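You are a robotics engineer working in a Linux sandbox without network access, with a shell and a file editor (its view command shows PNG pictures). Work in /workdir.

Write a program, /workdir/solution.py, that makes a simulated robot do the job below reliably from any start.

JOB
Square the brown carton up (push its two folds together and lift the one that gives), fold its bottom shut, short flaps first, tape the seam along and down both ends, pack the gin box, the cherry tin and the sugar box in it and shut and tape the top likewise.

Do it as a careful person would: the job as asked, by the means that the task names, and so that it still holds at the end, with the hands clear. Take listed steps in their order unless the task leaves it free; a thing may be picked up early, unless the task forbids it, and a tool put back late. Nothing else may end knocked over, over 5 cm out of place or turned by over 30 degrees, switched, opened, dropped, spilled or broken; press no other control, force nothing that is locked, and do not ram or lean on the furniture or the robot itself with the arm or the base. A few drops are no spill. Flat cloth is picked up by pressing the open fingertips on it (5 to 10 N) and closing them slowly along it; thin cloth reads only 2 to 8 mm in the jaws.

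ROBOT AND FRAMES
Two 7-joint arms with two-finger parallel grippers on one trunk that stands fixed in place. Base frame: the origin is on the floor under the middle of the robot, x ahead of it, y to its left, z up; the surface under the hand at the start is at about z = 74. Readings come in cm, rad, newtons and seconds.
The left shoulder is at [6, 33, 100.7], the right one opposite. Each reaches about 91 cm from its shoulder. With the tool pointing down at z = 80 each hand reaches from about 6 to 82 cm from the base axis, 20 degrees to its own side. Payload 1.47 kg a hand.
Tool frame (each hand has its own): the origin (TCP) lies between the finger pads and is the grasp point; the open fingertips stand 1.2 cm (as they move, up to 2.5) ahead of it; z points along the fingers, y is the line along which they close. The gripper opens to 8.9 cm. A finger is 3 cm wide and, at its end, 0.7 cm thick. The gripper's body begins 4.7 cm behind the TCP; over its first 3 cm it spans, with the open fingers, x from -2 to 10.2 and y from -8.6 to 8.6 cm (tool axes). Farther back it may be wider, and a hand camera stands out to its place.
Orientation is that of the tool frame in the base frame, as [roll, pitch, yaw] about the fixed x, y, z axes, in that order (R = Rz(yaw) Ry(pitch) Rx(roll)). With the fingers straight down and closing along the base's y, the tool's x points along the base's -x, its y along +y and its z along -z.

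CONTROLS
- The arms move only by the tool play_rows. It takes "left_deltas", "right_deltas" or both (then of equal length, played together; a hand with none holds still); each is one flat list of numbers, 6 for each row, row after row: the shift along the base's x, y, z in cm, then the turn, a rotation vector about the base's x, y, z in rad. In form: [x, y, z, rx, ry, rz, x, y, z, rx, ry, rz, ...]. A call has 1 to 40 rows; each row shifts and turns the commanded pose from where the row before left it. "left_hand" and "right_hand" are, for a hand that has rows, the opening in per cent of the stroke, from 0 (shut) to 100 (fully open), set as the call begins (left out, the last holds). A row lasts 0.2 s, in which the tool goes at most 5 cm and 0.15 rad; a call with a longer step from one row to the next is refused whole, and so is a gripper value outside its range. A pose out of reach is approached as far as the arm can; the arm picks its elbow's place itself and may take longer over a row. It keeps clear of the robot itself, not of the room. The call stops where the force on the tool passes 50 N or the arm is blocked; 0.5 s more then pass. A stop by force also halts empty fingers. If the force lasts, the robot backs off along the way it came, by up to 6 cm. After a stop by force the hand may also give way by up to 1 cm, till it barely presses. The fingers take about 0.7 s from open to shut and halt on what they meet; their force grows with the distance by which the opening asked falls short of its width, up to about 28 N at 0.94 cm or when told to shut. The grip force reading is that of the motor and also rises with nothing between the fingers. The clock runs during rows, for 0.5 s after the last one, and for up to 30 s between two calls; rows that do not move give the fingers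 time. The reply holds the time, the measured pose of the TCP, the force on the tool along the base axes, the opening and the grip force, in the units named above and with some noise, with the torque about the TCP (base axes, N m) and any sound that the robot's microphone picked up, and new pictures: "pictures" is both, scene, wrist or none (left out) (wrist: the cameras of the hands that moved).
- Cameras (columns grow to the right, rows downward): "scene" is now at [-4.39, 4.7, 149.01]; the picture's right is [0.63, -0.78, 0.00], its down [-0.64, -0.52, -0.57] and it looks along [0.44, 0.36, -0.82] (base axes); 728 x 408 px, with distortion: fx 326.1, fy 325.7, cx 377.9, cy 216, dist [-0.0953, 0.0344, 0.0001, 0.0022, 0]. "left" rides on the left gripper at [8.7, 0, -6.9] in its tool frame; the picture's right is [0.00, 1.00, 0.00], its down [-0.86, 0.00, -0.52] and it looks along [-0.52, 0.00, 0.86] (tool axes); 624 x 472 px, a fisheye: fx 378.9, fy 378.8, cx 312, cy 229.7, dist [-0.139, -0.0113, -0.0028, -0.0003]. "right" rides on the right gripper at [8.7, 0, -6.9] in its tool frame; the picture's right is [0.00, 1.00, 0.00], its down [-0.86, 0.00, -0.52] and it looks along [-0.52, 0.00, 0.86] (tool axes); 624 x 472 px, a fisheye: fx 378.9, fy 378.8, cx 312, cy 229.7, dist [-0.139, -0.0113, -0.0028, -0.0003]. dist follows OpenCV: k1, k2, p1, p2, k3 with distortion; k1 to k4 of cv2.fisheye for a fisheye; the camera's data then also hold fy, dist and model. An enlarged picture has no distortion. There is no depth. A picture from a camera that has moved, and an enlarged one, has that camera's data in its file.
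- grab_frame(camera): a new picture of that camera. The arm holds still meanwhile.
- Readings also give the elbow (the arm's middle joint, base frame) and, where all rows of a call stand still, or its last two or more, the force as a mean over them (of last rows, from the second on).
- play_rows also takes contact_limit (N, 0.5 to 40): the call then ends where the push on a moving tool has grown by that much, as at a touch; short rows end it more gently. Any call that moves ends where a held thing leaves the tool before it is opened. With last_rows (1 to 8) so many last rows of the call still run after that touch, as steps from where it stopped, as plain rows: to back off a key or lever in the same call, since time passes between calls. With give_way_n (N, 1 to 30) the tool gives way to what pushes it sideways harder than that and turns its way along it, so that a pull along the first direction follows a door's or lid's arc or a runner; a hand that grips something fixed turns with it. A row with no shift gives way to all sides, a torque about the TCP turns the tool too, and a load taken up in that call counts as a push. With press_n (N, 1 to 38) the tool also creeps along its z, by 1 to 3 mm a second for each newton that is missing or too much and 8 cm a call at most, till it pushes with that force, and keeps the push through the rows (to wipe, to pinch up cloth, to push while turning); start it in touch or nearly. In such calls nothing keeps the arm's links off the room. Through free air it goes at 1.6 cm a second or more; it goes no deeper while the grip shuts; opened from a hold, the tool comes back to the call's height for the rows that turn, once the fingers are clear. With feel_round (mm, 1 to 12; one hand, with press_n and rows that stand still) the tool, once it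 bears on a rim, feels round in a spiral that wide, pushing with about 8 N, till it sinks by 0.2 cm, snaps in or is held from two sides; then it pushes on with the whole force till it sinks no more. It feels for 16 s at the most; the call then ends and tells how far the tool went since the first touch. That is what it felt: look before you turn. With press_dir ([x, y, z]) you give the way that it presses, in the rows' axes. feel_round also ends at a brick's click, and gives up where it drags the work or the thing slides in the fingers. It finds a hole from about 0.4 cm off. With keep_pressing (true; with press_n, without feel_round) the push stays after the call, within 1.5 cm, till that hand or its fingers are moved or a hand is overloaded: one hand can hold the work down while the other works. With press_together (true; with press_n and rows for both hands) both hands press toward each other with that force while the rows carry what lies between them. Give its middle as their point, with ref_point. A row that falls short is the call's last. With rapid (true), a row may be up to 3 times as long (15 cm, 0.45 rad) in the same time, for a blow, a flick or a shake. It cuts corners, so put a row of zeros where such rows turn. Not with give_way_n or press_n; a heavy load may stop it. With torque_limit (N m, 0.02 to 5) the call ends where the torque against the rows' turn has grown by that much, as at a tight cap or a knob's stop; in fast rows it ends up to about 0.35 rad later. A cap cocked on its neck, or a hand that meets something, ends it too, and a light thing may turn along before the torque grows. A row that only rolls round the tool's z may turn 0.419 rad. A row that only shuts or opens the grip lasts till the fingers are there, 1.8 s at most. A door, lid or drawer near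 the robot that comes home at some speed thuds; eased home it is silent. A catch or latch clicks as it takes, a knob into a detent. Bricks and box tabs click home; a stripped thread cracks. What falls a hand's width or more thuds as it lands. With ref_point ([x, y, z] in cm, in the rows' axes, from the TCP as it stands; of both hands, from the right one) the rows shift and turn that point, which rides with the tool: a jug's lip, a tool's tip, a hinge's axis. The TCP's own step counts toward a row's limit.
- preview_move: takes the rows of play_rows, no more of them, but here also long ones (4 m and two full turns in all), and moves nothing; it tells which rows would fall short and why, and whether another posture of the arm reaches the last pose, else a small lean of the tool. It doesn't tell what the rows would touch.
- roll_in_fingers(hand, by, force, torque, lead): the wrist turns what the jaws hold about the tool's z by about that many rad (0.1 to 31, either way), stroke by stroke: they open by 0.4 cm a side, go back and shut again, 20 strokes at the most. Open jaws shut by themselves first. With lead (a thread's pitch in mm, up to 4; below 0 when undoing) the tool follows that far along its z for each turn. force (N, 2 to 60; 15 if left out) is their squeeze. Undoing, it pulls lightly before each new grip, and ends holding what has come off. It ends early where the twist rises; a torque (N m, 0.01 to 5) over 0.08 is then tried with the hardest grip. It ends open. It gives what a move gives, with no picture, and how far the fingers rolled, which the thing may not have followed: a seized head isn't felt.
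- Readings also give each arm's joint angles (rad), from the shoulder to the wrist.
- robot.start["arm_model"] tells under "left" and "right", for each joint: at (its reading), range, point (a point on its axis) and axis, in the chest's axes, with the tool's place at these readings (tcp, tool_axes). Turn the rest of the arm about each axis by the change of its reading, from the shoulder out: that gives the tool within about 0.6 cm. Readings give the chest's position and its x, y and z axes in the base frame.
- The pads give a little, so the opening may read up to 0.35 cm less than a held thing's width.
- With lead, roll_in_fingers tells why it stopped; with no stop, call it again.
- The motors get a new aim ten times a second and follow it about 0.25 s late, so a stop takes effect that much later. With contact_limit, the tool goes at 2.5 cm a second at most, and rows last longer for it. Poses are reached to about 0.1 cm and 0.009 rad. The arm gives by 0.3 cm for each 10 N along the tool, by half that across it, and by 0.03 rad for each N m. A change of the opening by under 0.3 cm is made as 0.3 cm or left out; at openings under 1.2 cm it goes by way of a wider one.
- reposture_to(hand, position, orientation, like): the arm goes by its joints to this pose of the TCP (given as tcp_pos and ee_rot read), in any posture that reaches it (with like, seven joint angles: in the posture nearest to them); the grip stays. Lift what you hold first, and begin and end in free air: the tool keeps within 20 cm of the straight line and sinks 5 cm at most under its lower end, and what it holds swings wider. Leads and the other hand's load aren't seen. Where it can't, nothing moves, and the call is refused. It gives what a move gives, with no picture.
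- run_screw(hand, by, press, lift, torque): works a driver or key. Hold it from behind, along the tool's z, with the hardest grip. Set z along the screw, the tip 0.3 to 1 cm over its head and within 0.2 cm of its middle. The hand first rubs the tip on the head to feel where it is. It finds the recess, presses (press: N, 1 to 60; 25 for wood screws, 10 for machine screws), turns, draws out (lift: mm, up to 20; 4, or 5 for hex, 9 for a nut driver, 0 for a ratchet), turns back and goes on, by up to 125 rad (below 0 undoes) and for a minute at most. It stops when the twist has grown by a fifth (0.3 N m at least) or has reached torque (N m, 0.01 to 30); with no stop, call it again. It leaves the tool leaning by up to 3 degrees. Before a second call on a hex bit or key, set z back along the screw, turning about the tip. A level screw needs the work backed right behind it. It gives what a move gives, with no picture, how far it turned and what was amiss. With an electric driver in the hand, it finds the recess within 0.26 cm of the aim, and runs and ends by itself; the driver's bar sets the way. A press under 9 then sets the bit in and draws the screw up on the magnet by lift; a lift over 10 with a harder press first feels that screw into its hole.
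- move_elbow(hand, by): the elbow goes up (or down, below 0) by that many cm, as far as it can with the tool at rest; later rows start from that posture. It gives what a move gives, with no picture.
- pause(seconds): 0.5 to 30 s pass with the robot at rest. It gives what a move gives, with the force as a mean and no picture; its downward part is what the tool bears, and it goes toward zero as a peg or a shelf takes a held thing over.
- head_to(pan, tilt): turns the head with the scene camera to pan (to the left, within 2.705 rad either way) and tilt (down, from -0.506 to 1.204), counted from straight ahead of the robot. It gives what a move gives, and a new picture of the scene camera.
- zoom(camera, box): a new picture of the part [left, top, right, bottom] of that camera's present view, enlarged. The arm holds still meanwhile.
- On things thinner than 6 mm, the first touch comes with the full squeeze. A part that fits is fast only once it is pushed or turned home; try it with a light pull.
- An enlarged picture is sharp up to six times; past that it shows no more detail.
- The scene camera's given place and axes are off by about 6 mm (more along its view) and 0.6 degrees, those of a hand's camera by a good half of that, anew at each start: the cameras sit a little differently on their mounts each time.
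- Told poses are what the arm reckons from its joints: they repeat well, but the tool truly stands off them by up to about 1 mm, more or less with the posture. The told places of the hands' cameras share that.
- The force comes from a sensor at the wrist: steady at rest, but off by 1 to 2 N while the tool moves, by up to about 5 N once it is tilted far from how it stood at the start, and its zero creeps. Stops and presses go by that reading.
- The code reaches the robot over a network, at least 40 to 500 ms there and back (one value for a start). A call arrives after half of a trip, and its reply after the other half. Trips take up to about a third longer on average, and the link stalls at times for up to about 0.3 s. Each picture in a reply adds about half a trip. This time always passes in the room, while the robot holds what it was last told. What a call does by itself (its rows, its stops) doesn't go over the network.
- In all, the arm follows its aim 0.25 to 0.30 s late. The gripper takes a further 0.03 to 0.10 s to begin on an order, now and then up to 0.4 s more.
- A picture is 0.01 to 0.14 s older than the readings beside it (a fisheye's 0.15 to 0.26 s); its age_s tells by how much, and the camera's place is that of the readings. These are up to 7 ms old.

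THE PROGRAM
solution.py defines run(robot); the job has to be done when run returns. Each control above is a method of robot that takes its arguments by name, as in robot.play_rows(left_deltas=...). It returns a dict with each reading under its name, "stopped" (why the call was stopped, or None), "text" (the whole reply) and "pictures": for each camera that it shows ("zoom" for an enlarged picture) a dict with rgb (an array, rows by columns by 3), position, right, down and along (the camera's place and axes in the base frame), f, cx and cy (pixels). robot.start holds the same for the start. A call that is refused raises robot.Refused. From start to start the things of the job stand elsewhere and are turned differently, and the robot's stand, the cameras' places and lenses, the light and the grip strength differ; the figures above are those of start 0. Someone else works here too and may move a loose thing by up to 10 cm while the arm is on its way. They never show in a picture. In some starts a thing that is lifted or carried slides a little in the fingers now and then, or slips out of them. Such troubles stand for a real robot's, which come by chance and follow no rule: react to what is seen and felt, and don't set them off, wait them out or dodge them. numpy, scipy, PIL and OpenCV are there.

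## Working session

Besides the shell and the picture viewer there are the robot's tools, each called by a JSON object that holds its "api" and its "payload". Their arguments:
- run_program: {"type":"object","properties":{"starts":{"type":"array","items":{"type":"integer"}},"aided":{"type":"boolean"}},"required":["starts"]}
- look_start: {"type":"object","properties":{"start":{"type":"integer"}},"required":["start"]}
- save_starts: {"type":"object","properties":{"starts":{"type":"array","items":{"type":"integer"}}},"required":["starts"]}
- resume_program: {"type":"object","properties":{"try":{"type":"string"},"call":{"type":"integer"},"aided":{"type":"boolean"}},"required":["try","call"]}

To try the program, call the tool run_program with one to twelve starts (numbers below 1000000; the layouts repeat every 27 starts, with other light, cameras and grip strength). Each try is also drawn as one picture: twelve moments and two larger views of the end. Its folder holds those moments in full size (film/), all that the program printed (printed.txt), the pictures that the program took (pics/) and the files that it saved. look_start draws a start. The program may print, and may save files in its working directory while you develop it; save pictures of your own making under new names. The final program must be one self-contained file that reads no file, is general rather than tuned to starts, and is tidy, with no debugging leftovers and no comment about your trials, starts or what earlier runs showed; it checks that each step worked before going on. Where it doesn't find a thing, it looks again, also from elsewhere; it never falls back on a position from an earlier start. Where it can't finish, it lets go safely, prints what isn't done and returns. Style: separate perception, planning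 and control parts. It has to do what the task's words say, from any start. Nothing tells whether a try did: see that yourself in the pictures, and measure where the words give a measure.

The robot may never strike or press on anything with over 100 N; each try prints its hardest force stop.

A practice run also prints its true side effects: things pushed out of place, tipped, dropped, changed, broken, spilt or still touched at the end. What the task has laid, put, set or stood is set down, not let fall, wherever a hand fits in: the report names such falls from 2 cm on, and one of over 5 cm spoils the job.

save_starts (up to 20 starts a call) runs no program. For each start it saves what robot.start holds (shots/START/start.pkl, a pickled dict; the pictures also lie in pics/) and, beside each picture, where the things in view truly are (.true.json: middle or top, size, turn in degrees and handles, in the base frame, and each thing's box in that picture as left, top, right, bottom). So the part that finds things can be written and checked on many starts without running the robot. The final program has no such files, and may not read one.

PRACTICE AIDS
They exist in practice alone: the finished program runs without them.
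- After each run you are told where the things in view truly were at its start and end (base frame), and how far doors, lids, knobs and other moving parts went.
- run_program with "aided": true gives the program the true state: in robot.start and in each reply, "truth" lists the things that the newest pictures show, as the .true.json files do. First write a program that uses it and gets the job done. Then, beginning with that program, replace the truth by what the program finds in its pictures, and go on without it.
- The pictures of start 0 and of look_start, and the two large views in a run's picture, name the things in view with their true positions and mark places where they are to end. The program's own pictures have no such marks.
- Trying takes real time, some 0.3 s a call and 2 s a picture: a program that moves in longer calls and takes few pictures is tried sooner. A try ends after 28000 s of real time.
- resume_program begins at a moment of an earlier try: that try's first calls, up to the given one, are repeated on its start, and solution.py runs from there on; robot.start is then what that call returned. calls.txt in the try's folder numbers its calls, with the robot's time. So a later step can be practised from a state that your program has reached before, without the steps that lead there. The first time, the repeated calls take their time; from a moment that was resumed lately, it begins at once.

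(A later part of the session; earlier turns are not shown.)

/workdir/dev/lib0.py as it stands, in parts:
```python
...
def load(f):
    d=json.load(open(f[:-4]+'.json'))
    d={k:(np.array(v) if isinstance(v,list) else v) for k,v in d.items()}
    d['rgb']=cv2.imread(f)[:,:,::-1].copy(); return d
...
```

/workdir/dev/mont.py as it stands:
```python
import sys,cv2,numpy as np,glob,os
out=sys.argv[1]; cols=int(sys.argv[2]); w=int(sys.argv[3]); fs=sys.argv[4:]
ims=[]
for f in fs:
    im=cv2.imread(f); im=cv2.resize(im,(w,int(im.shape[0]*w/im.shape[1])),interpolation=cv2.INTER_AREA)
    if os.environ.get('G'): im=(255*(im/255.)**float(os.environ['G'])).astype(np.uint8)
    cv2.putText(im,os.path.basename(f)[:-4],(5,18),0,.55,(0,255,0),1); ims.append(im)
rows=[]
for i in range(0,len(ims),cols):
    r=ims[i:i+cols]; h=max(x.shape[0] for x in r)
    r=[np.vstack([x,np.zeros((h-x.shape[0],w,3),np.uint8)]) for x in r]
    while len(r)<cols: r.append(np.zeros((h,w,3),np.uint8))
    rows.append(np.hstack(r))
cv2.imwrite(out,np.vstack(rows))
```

View /workdir/runs/048_start20/film.png

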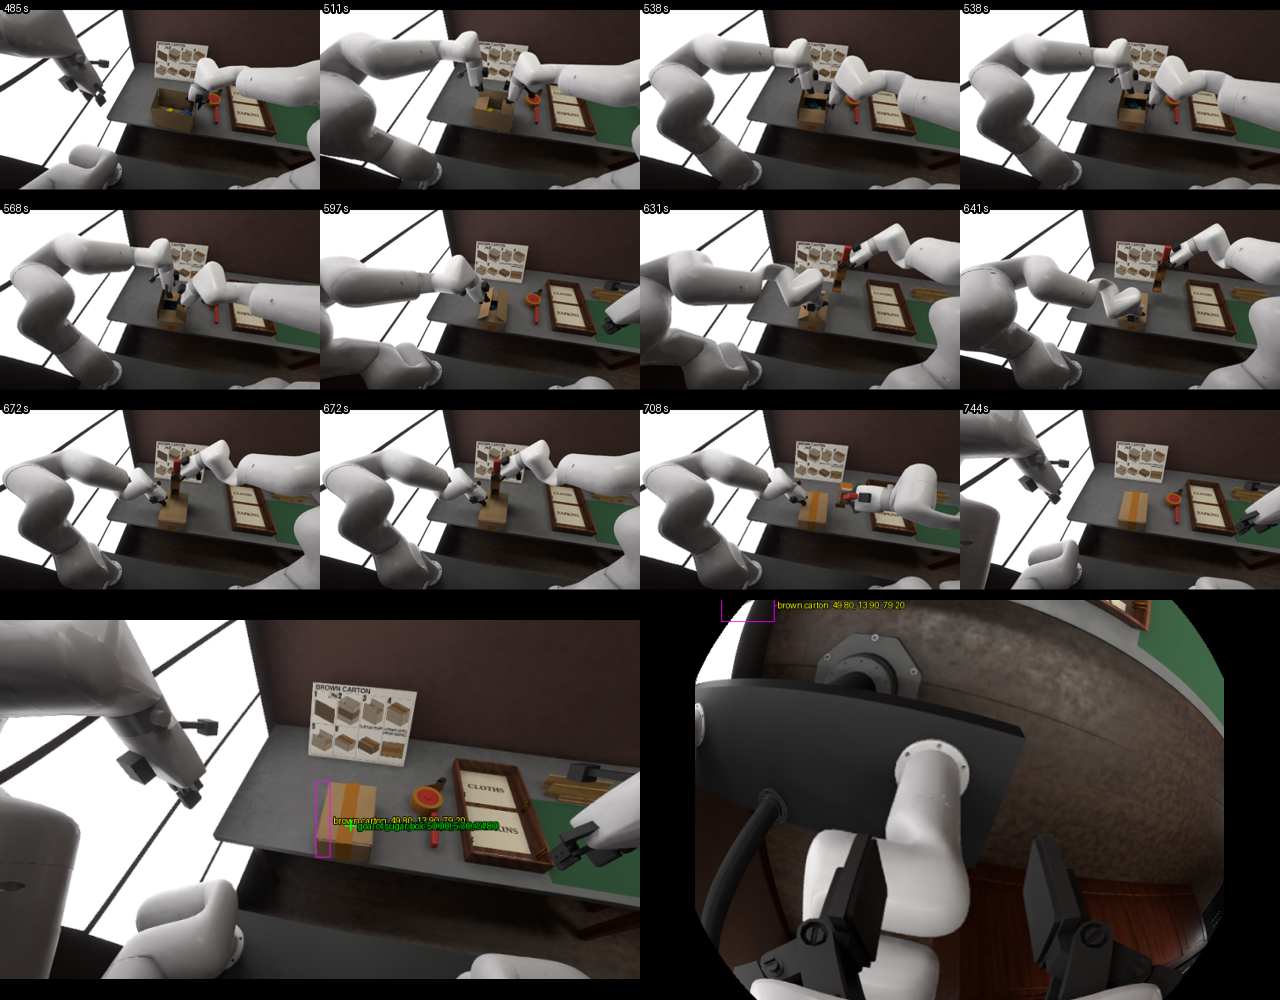

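```bash
cd /workdir; ls runs/048_start20/pics | tail -6; tail -32 runs/048_start20/calls.txt | cut -c1-150 | head -14; python3 - <<'E'
import glob,cv2
f=sorted(glob.glob('runs/048_start20/pics/*zoom*.png'))[-1]; print(f)
im=cv2.imread(f); print(im.shape); cv2.imwrite('pics/a.png',cv2.convertScaleAbs(im,alpha=1.6))
E
```

```text
466_right.json
466_right.png
484_right.json
484_right.png
487_zoom.json
487_zoom.png
396 696.1 s play_rows
397 697.1 s play_rows
398 698.5 s play_rows
399 699.9 s play_rows
400 700.1 s grab_frame
401 701.7 s play_rows
402 702.9 s play_rows
403 708.1 s play_rows
404 709.6 s play_rows
405 715.6 s play_rows
406 715.8 s grab_frame
407 716.9 s play_rows
408 717.9 s play_rows
409 718.9 s play_rows
runs/048_start20/pics/487_zoom.png
(409, 728, 3)
```

View /workdir/pics/a.png

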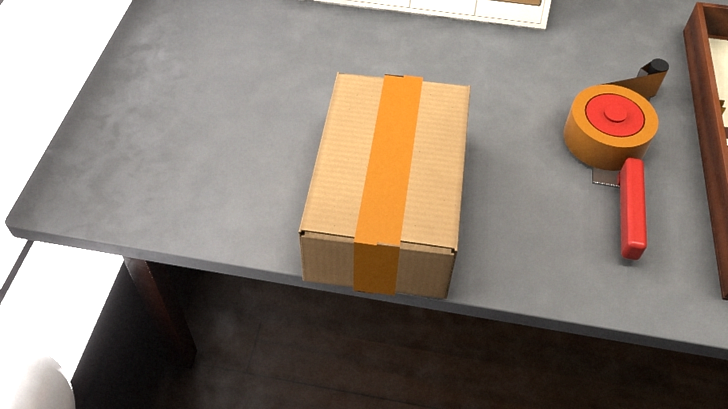

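```bash
cd /workdir; ls runs | tr '\n' ' '; ls runs/001*/pics | head -20; ls dev
```

```text
003_start0 004_start0 005_start0 006_start20 007_start20 008_start20 009_start20 010_start20 011_start20 012_start20 013_start20 014_start20 015_start20 016_start20 017_start20 018_start20 019_start20 020_start20 021_start20 022_start20 023_start20 024_start20 025_start20 026_start20 027_start20 028_start20 029_start18 029_start22 029_start7 030_start0 030_start1 030_start10 030_start11 030_start12 030_start2 030_start3 030_start4 030_start5 030_start6 030_start8 030_start9 031_start13 031_start14 031_start15 031_start16 031_start17 031_start19 031_start20 031_start21 031_start23 031_start24 031_start25 031_start26 032_start7 033_start7 034_start20 035_start20 036_start20 037_start20 038_start20 039_start20 040_start20 041_start20 042_start20 043_start20 044_start20 045_start20 046_start20 047_start20 048_start20 e1.py
ed.py
kin0.py
layouts.pkl
lib0.py
lib1.py
mk.sh
mont.py
p.sh
pk.py
pk2.py
rooms.pkl
show.sh
v.pyls: cannot access 'runs/001*/pics': No such file or directory
```

```bash
cd /workdir; for d in runs/003_start0 runs/004_start0 runs/005_start0 runs/006_start20; do echo $d; ls $d/pics | grep -c png; ls $d/pics | grep zoom.png | head -5; done; ls pics | head -30
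```

```text
runs/003_start0
8
003_zoom.png
runs/004_start0
12
004_zoom.png
010_zoom.png
014_zoom.png
017_zoom.png
runs/005_start0
14
005_zoom.png
008_zoom.png
012_zoom.png
015_zoom.png
019_zoom.png
runs/006_start20
12
a.png
m0.png
m1.png
m2.png
```

View /workdir/runs/003_start0/pics/003_zoom.png

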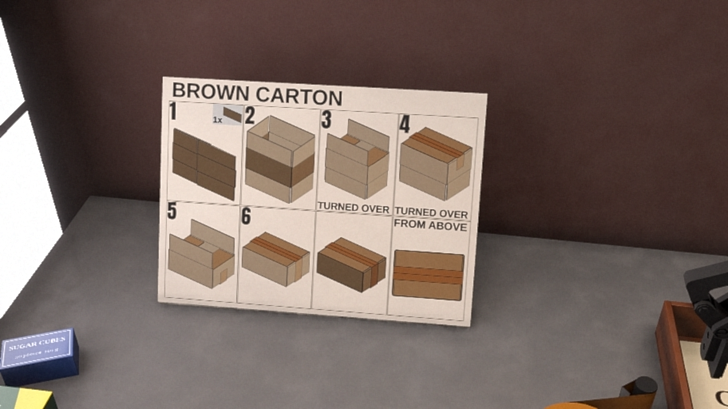

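```bash
cd /workdir; grep -h "== done" runs/0{35,40,41,43,44,45,47,48}_start20/printed.txt; python3 - <<'E'
import pickle
L=pickle.load(open('dev/layouts.pkl','rb')); R=pickle.load(open('dev/rooms.pkl','rb'))
for s in range(27):
    print(s,'fr %.0f lf %.0f'%R[s][:2],'leaf %.0f %.0f %.0f'%R[s][2],'|',' | '.join('%s %.0f %.0f %.0f'%(n[:4],*v) for n,v in L[s][1].items()))
E
cat dev/v.py | head -30
```

```text
== done 0 survey call 23 sim 40.4 real 66
== done 1 slide_flat call 35 sim 61.2 real 28
== done 2 square call 46 sim 93.9 real 60
== done 3 stand_up call 55 sim 113.2 real 32
== done 4 fold_short_flaps call 64 sim 131.6 real 33
== done 5 turn_for_taping call 72 sim 151.7 real 34
== done 6 fold_long_flaps call 80 sim 168.5 real 29
== done 7 take_gun call 99 sim 199.3 real 59
== done 8 tape call 137 sim 256.6 real 152
== done 9 tape2 call 159 sim 283.0 real 79
== done 10 return_gun call 183 sim 313.2 real 52
== done 11 tip_on_end call 192 sim 333.8 real 35
== done 12 tip_upright call 204 sim 357.6 real 33
== done 13 pack("gin box") call 221 sim 396.4 real 53
== done 14 pack("cherry tin") call 237 sim 428.6 real 43
== done 15 pack("sugar box") call 253 sim 462.2 real 46
== done 16 turn_crosswise call 261 sim 486.5 real 21
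== done 17 fold_short_flaps call 272 sim 515.7 real 44
== done 18 turn_for_taping call 283 sim 537.8 real 28
== done 17 fold_short_flaps call 272 sim 509.5 real 30
== done 18 turn_for_taping call 283 sim 531.6 real 30
== done 19 fold_top_long_flaps call 329 sim 596.9 real 118
== done 20 take_gun call 347 sim 625.5 real 36
== done 21 tape call 404 sim 709.6 real 176
== done 22 return_gun call 424 sim 735.9 real 39
== done 23 park call 426 sim 743.0 real 6
== done 24 find_carton call 427 sim 743.0 real 2
import pickle,glob,sys,json,time
sys.path.insert(0,'/workdir')
from solution import *
L=pickle.load(open('/workdir/dev/layouts.pkl','rb'))
for s in range(27):
    d=pickle.load(open(glob.glob(f'/workdir/runs/0[23][901]_start{s}/survey.pkl')[-1],'rb'))
    room=find_room(View(d['pic'])); view=View(d.get('zoom',d['pic'])); o=f'{s:2}'
    deep = (room.front, room.front + 50)
    places = {name: (deep, (room.left - 32, room.left), 90) for name in GOODS}
    places[GUN] = (deep, (room.left - 88, room.left - 55), 45); things={}
    for name, (xs, ys, swing) in places.items():
        p,q = fit([view], SHAPES[name], search(view, SHAPES[name], xs, ys), 6, swing); things[name]=p
        o+=' %.1f/%.2f'%(p.distance(Spot(**L[s][1][name])),q)
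    spot=fit([view], FLAT, search(view, FLAT, (room.front - 8, room.back), (room.left - 80, room.left - 10)), 6, 45)[0]
    t0=time.time(); t=flat_target(spot,room,bulks(things)); dn=plan_square(t,0)['down']
    log(o,spot,'same' if t is spot else t,clearance(hand_points(dn['left'][1],0),bulks(things)),clearance(hand_points(dn['right'][1],STROKE),bulks(things)),time.time()-t0)Traceback (most recent call last):
  File "<stdin>", line 4, in <module>
  File "<stdin>", line 4, in <genexpr>
TypeError: must be real number, not str
```

```bash
cd /workdir; python3 - <<'E'
import pickle
L=pickle.load(open('dev/layouts.pkl','rb')); R=pickle.load(open('dev/rooms.pkl','rb'))
for s in range(27):
    print(s,'fr %.0f lf %.0f'%R[s][:2],'leaf %.0f %.0f %.0f'%R[s][2],'|',' | '.join('%s %.0f %.0f %.0f'%(n[:4],v['x'],v['y'],v['yaw']) for n,v in L[s][1].items()))
s=pickle.load(open('shots/20/start.pkl','rb')); print(s.keys()); print(s['text'][:600])
E
```

```text
0 fr 28 lf 59 leaf 79 20 2 | flat 43 15 -69 | tape 45 -14 -11 | gin  55 53 -90 | suga 64 52 -66 | cher 40 45 -0
1 fr 38 lf 53 leaf 85 19 3 | flat 58 4 -89 | tape 53 -25 0 | gin  71 45 -51 | suga 48 39 71 | cher 77 31 3
2 fr 38 lf 47 leaf 80 11 -17 | flat 57 2 -97 | tape 53 -29 6 | gin  70 40 -8 | suga 45 34 -67 | cher 55 36 -4
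3 fr 38 lf 56 leaf 80 13 3 | flat 49 15 -83 | tape 63 -19 -3 | gin  68 42 59 | suga 51 41 3 | cher 44 50 3
4 fr 37 lf 52 leaf 81 3 -1 | flat 57 6 -115 | tape 53 -24 10 | gin  64 35 18 | suga 43 42 45 | cher 65 46 5
5 fr 39 lf 48 leaf 88 14 -1 | flat 54 0 -76 | tape 58 -24 -17 | gin  67 34 -89 | suga 51 40 -62 | cher 51 30 -8
6 fr 32 lf 45 leaf 79 -5 3 | flat 54 4 -59 | tape 49 -31 12 | gin  59 31 -1 | suga 46 34 -78 | cher 57 40 4
7 fr 42 lf 46 leaf 92 4 1 | flat 62 3 -89 | tape 58 -28 -1 | gin  80 39 39 | suga 49 28 -79 | cher 67 37 -2
8 fr 48 lf 47 leaf 98 1 -1 | flat 63 2 -75 | tape 59 -25 -9 | gin  81 40 14 | suga 56 30 -20 | cher 61 42 6
9 fr 43 lf 48 leaf 92 7 -3 | flat 64 2 -99 | tape 66 -29 6 | gin  67 32 -19 | suga 52 32 -89 | cher 57 42 6
10 fr 40 lf 53 leaf 91 9 -1 | flat 59 8 -90 | tape 55 -23 -2 | gin  72 42 -85 | suga 81 43 -80 | cher 56 40 -2
11 fr 38 lf 53 leaf 84 12 2 | flat 61 11 -95 | tape 60 -23 -5 | gin  70 41 58 | suga 44 40 -0 | cher 56 39 -1
12 fr 32 lf 51 leaf 78 3 3 | flat 54 5 -74 | tape 49 -23 -6 | gin  65 41 -48 | suga 40 34 -45 | cher 52 45 -5
13 fr 36 lf 51 leaf 86 7 0 | flat 57 7 -101 | tape 51 -24 -2 | gin  75 41 21 | suga 42 39 -70 | cher 51 44 5
14 fr 47 lf 51 leaf 96 12 -3 | flat 65 7 -61 | tape 62 -26 14 | gin  75 39 -41 | suga 54 36 -89 | cher 62 44 5
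15 fr 49 lf 52 leaf 90 18 -6 | flat 64 9 -109 | tape 67 -27 -1 | gin  73 43 -10 | suga 59 45 -2 | cher 60 37 10
16 fr 37 lf 50 leaf 81 16 -15 | flat 58 9 -80 | tape 51 -19 -10 | gin  66 40 85 | suga 44 41 -20 | cher 57 38 2
17 fr 32 lf 51 leaf 80 -4 5 | flat 53 5 -75 | tape 49 -23 3 | gin  72 43 -75 | suga 44 32 -4 | cher 44 40 10
18 fr 18 lf 58 leaf 66 16 0 | flat 38 16 -92 | tape 38 -10 -19 | gin  59 54 2 | suga 29 46 6 | cher 40 51 1
19 fr 44 lf 45 leaf 88 -9 -8 | flat 66 1 -89 | tape 57 -24 -12 | gin  76 26 -3 | suga 51 27 69 | cher 64 33 7
20 fr 36 lf 52 leaf 85 9 1 | flat 56 9 -89 | tape 51 -22 -1 | gin  67 41 -82 | suga 40 37 83 | cher 58 37 -1
21 fr 22 lf 56 leaf 70 16 3 | flat 39 11 -97 | tape 44 -22 15 | gin  62 33 85 | suga 38 46 85 | cher 49 44 -5
22 fr 42 lf 47 leaf 84 12 -14 | flat 62 0 -111 | tape 65 -29 15 | gin  82 40 -31 | suga 57 38 74 | cher 69 30 4
23 fr 36 lf 52 leaf 79 21 -3 | flat 53 8 -71 | tape 54 -20 -6 | gin  66 45 1 | suga 45 40 62 | cher 59 34 0
24 fr 32 lf 53 leaf 82 10 -1 | flat 48 10 -94 | tape 48 -20 -11 | gin  71 33 -94 | suga 43 38 26 | cher 53 47 3
25 fr 47 lf 51 leaf 92 15 -8 | flat 59 7 -90 | tape 62 -24 -4 | gin  82 43 23 | suga 60 35 10 | cher 70 37 3
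26 fr 31 lf 52 leaf 80 9 0 | flat 52 12 -101 | tape 45 -22 -2 | gin  71 45 47 | suga 42 45 62 | cher 59 47 11
dict_keys(['stopped', 'text', 'time_s', 'left_tcp_pos', 'left_ee_rot', 'left_wrist_force', 'left_ft_torque', 'left_gripper_width', 'left_gripper_force', 'left_joint angles', 'left_elbow', 'right_tcp_pos', 'right_ee_rot', 'right_wrist_force', 'right_ft_torque', 'right_gripper_width', 'right_gripper_force', 'right_joint angles', 'right_elbow', 'chest position', 'chest axes', 'head pan, tilt', 'pictures', 'arm_model'])
time_s: 0.0
left_tcp_pos: [39.58, 41.11, 108.34]
left_ee_rot: [-3.141, 0.0, -3.14]
left_wrist_force: [0.0, 0.0, 0.0]
left_ft_torque: [0.0, 0.0, 0.0]
left_gripper_width: 8.89
left_gripper_force: 0.0
left_joint angles: [-0.93, -0.536, 0.515, 2.129, 0.255, 1.492, 2.646]
left_elbow: [1.51, 22.62, 128.19]
right_tcp_pos: [53.25, -2.12, 103.88]
right_ee_rot: [3.141, 0.0, 3.141]
right_wrist_force: [0.0, 0.0, 0.0]
right_ft_torque: [0.0, 0.0, 0.0]
right_gripper_width: 8.89
right_gripper_force: 0.1
right_joint angles: [0.176, 0.337, 0.503, 1.445, -0.162, 1.4, -2.459]
right_elbow: [19.41, -28.1, 126.79]
c
```

```bash
cd /workdir; grep -h "snap" runs/0{28,41,42,43}_start20/printed.txt | cut -c1-160; echo; sed -n '/== 9/,/== done 9/p' runs/043_start20/printed.txt | cut -c1-120 | tail -18; grep -h -E "^(bent|push|lift|rise|leave|bend|clamp|turn|lower|turned|pinned|bears|arc|picked)" runs/0{40,44,47}_start20/printed.txt | sed -E 's/\[[0-9. ,-]+\] F/F/g' | cut -c1-110
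```

```text
cut37 282.8 r [29.85, 5.51, 104.15] F [-2.6, -1.2, -3.4] T [0.08, 0.74, 0.12] 2.21 ['heard: snap']
  roll [-12.38  -0.    12.88] 42 3 F [-4.6 -1.3  0.7] err [ 0.39  0.   -0.67] heard: snap

  roll [-12.38  -0.    17.78] 50 4.3 F [-3.6 -0.7 -0.1] err [ 0.18  0.   -0.67] 
   T [0.04, 0.94, 0.07] 2.21
  roll [-12.38  -0.    16.38] 50 4.3 F [-3.7 -0.7 -0.5] err [ 0.23  0.   -0.67] heard: rip
   T [0.09, 1.04, 0.12] 2.21
  roll [-12.38  -0.    14.38] 50 4.3 F [-3.5 -0.7  0.1] err [ 0.28  0.   -0.67] 
  roll [-12.38  -0.    14.38] 50 4.3 F [-3.6 -0.6 -0.3] err [ 0.34  0.   -0.67] heard: rip
   T [0.08, 0.98, 0.11] 2.21
  roll [-12.38  -0.    12.58] 50 4.3 F [-4.3 -0.2  0.1] err [ 0.39  0.   -0.67] 
   T [0.09, 1.07, 0.13] 2.24
  slip h [ 0.14  0.14 -0.05] about v -0.9 about w -0.9
  roll [-12.38  -0.    12.88] 45 3 F [-3.1 -0.7 -0.5] err [ 0.39  0.   -0.67] 
   T [0.07, 0.96, 0.09] 2.24
  roll [-12.38  -0.    12.88] 42 3 F [-4.6 -1.3  0.7] err [ 0.39  0.   -0.67] heard: snap
   T [-0.01, 0.91, -0.04] 2.24
leave t 276.7 | l [49.62, 12.98, 94.76] F[0.7, 0.5, 8.0] w0.0 | r [24.66, 6.53, 103.78] F[0.6, -1.2, -3.9] w2.21
leave t 278.7 | l [49.62, 12.97, 94.76] F[0.8, 0.1, 7.6] w0.0 | r [24.66, 6.53, 115.79] F[0.4, -1.2, -3.9] w2.21
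leave t 281.5 | l [49.62, 12.97, 94.76] F[0.6, 0.4, 7.9] w0.0 | r [37.32, -8.28, 115.77] F[0.5, -1.1, -3.8] w2.21
== done 9 tape2 call 159 sim 283.0 real 79
push t 70.2 | l F[-2.4, 25.6, 2.4] w0.0 | r F[-0.1, -26.0, 5.0] w0.0
lift t 73.7 | l F[-1.2, 17.2, 2.1] w0.0 | r F[0.6, -13.2, 7.8] w0.0
rise t 76.2 | l F[-1.5, 7.2, -1.1] w0.0 | r F[0.5, -5.4, 5.0] w0.0
leave t 79.0 | l F[-0.1, -0.7, -0.2] w0.0 | r F[0.2, -1.9, 4.0] w0.0
bend t 83.6 | l F[0.1, -0.9, 0.3] w0.0 | r F[-2.0, -4.8, 11.7] w0.0
clamp t 104.2 | l F[-0.7, 8.8, 0.2] w5.04 | r F[-0.4, -10.7, 2.5] w5.04
turn t 108.9 | l F[-0.4, 8.9, 0.2] w5.04 | r F[0.0, -9.4, -0.2] w4.99
lower t 110.4 | l F[-0.1, 9.4, 0.1] w5.04 | r F[-0.5, -9.9, 2.5] w5.04
bent t 124.8 | l F[0.1, -2.6, 3.5] w0.0 | r F[-0.7, 2.2, 3.6] w0.0
turned t 148.3 | l F[-0.5, 0.4, 0.0] w0.0 | r F[0.0, -0.3, -0.4] w0.36
bent t 164.6 | l F[-1.5, 2.1, 7.3] w0.0 | r F[-0.4, -3.9, 8.4] w0.0
clamp t 324.9 | l F[-1.3, 9.4, 0.2] w5.04 | r F[0.0, -9.5, 1.7] w4.99
turn t 329.5 | l F[0.3, 9.5, -0.5] w5.04 | r F[-0.5, -10.0, 0.4] w4.99
lower t 330.9 | l F[0.5, 8.9, 2.0] w5.04 | r F[-0.7, -10.3, 1.1] w4.99
clamp t 348.8 | l F[-2.1, 10.1, 0.3] w5.04 | r F[1.9, -10.2, 1.1] w5.04
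turn t 353.4 | l F[-1.5, 9.6, 0.7] w5.07 | r F[1.0, -10.0, -0.9] w4.99
lower t 354.8 | l F[-1.3, 10.3, 0.2] w5.07 | r F[0.1, -10.7, 0.6] w4.99
picked t 377.7 | l F[-0.2, 0.3, -2.2] w5.49 | r F[-0.1, -0.2, -0.1] w4.97
picked t 409.9 | l F[-0.5, 0.3, -0.7] w5.56 | r F[-0.1, -0.7, -0.2] w4.97
picked t 441.5 | l F[-0.4, 0.3, -1.6] w4.99 | r F[0.1, -0.6, -0.3] w4.97
bent t 501.3 | l F[-0.7, -0.3, 5.7] w0.0 | r F[0.9, -0.1, 4.9] w0.0
turned t 528.2 | l F[-0.9, -0.1, 0.1] w0.0 | r F[0.8, -0.8, -3.0] w0.36
pinned t 542.0 | l F[0.1, -0.3, 2.3] w8.92 | r F[0.4, -0.8, -0.5] w2.99
bears 0.8571428571428571 t 548.2 | l F[-0.5, -0.7, 1.6] w8.89 | r F[-3.0, -1.7, 9.4] w0.0
arc t 549.5 | l F[-0.5, -0.3, 1.7] w8.89 | r F[-3.9, -2.8, 9.9] w0.0
arc t 550.8 | l F[-0.6, -0.3, 1.7] w8.89 | r F[-3.1, -3.5, 8.6] w0.0
arc t 552.1 | l F[-0.7, -0.1, 1.7] w8.89 | r F[-2.3, -2.9, 7.0] w0.0
arc t 553.4 | l F[-1.0, -0.3, 1.8] w8.89 | r F[-0.9, -2.7, 5.5] w0.0
arc t 554.7 | l F[-1.0, -0.4, 1.9] w8.89 | r F[-0.3, -2.9, 4.1] w0.0
arc t 556.0 | l F[-0.8, -0.6, 1.7] w8.89 | r F[0.2, -3.3, 3.8] w0.0
arc t 557.7 | l F[-1.0, -0.8, 1.8] w8.89 | r F[2.8, -1.5, 4.5] w0.0
arc t 559.2 | l F[-1.2, -0.9, 2.0] w8.89 | r F[1.6, -1.1, 4.5] w0.0
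bears 0.807142857142857 t 579.2 | l F[-4.6, 0.1, 10.8] w0.0 | r F[0.2, -0.4, -0.3] w0.0
arc t 580.5 | l F[-3.3, 3.6, 10.5] w0.0 | r F[0.1, -0.6, -0.5] w0.0
arc t 581.9 | l F[-2.9, 3.9, 9.6] w0.0 | r F[0.2, -0.5, -0.4] w0.0
arc t 583.2 | l F[-2.0, 2.5, 7.7] w0.0 | r F[0.2, -0.6, -0.5] w0.0
arc t 584.5 | l F[-1.1, 2.0, 6.4] w0.0 | r F[0.2, -0.3, -0.4] w0.0
arc t 585.8 | l F[-1.6, 3.2, 4.4] w0.0 | r F[0.3, -0.8, -0.2] w0.0
arc t 587.1 | l F[-2.1, 1.7, 4.2] w0.0 | r F[0.3, -0.7, -0.4] w0.0
arc t 588.6 | l F[-0.5, 0.1, 6.2] w0.0 | r F[0.3, -0.6, -0.2] w0.0
arc t 590.1 | l F[1.0, -1.0, 5.4] w0.0 | r F[0.0, -0.6, -0.3] w0.0
```

```bash
cd /workdir; grep -h -i -E "STOP|commanded pose|left the tool" runs/0*/printed.txt | sed -E 's/[0-9]+\.[0-9]+/N/g' | cut -c1-260 | sort | uniq -c | sort -rn | head -14; ls runs/044_start20/pics | grep -E "left.png" | tail -7
```

```text
      4 STOP stopped in row 8 (right hand): the force on the tool changed by as much as was asked; the comma
      4     raise Trouble('a move was stopped: ' + str(self.reply['stopped'] or 'out of reach'))
      3 stops so far: 1, the hardest at 65 N
      3 STOP stopped in row 18 (right hand): the force on the tool changed by as much as was asked; the comm
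      2 STOP stopped in row 3 (left hand): the arm was blocked (forearm on something outside); the commanded
      1 stopped in row 9 (left hand): the force on the tool passed its limit at 65 N (the readings are from after the stop); the commanded pose is now the measured one
      1 repost left N [ N   N -N  N  N  N -N] [-N, -N, -N, N, N, N, N] stopped (left hand): the arm was blocked; the commanded pose is now the measured one
      1 STOP time_s: N
      1 STOP stopped in row 9 (right hand): the force on the tool changed by as much as was asked; the comma
      1 STOP stopped in row 7 (right hand): the force on the tool changed by as much as was asked; the comma
      1 STOP stopped in row 7 (left hand): the force on the tool changed by as much as was asked; the commanded pose now lies on the row's line, as far along as the tool got
      1 STOP stopped in row 7 (left hand): the force on the tool changed by as much as was asked; the comman
      1 STOP stopped in row 5 (left hand): the arm was blocked (forearm on something outside); the commanded
      1 STOP stopped in row 3 (left hand): the held thing left the tool; the commanded pose is now the measured one
267_left.png
270_left.png
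278_left.png
284_left.png
287_left.png
295_left.png
301_left.png
```

```bash
cd /workdir; python3 dev/mont.py pics/a.png 3 420 runs/044_start20/pics/{267,270,284,287,295,301}_left.png; grep -h -A8 "^STOP time_s" runs/0*/printed.txt | head -3 | cut -c1-200;  grep -h -i -E "short|reach" runs/0[0-3]*/printed.txt | cut -c1-300 | sort | uniq | head -8
```

```text
STOP time_s: 79.7
Traceback (most recent call last):
  File "<string>", line 1, in <module>
    raise Trouble('a move was stopped: ' + str(self.reply['stopped'] or 'out of reach'))
20 (2, 'every row is in reach')
30 (2, 'every row is in reach')
40 (3, 'every row is in reach')
50 (3, 'every row is in reach')
60 (4, 'every row is in reach')
```

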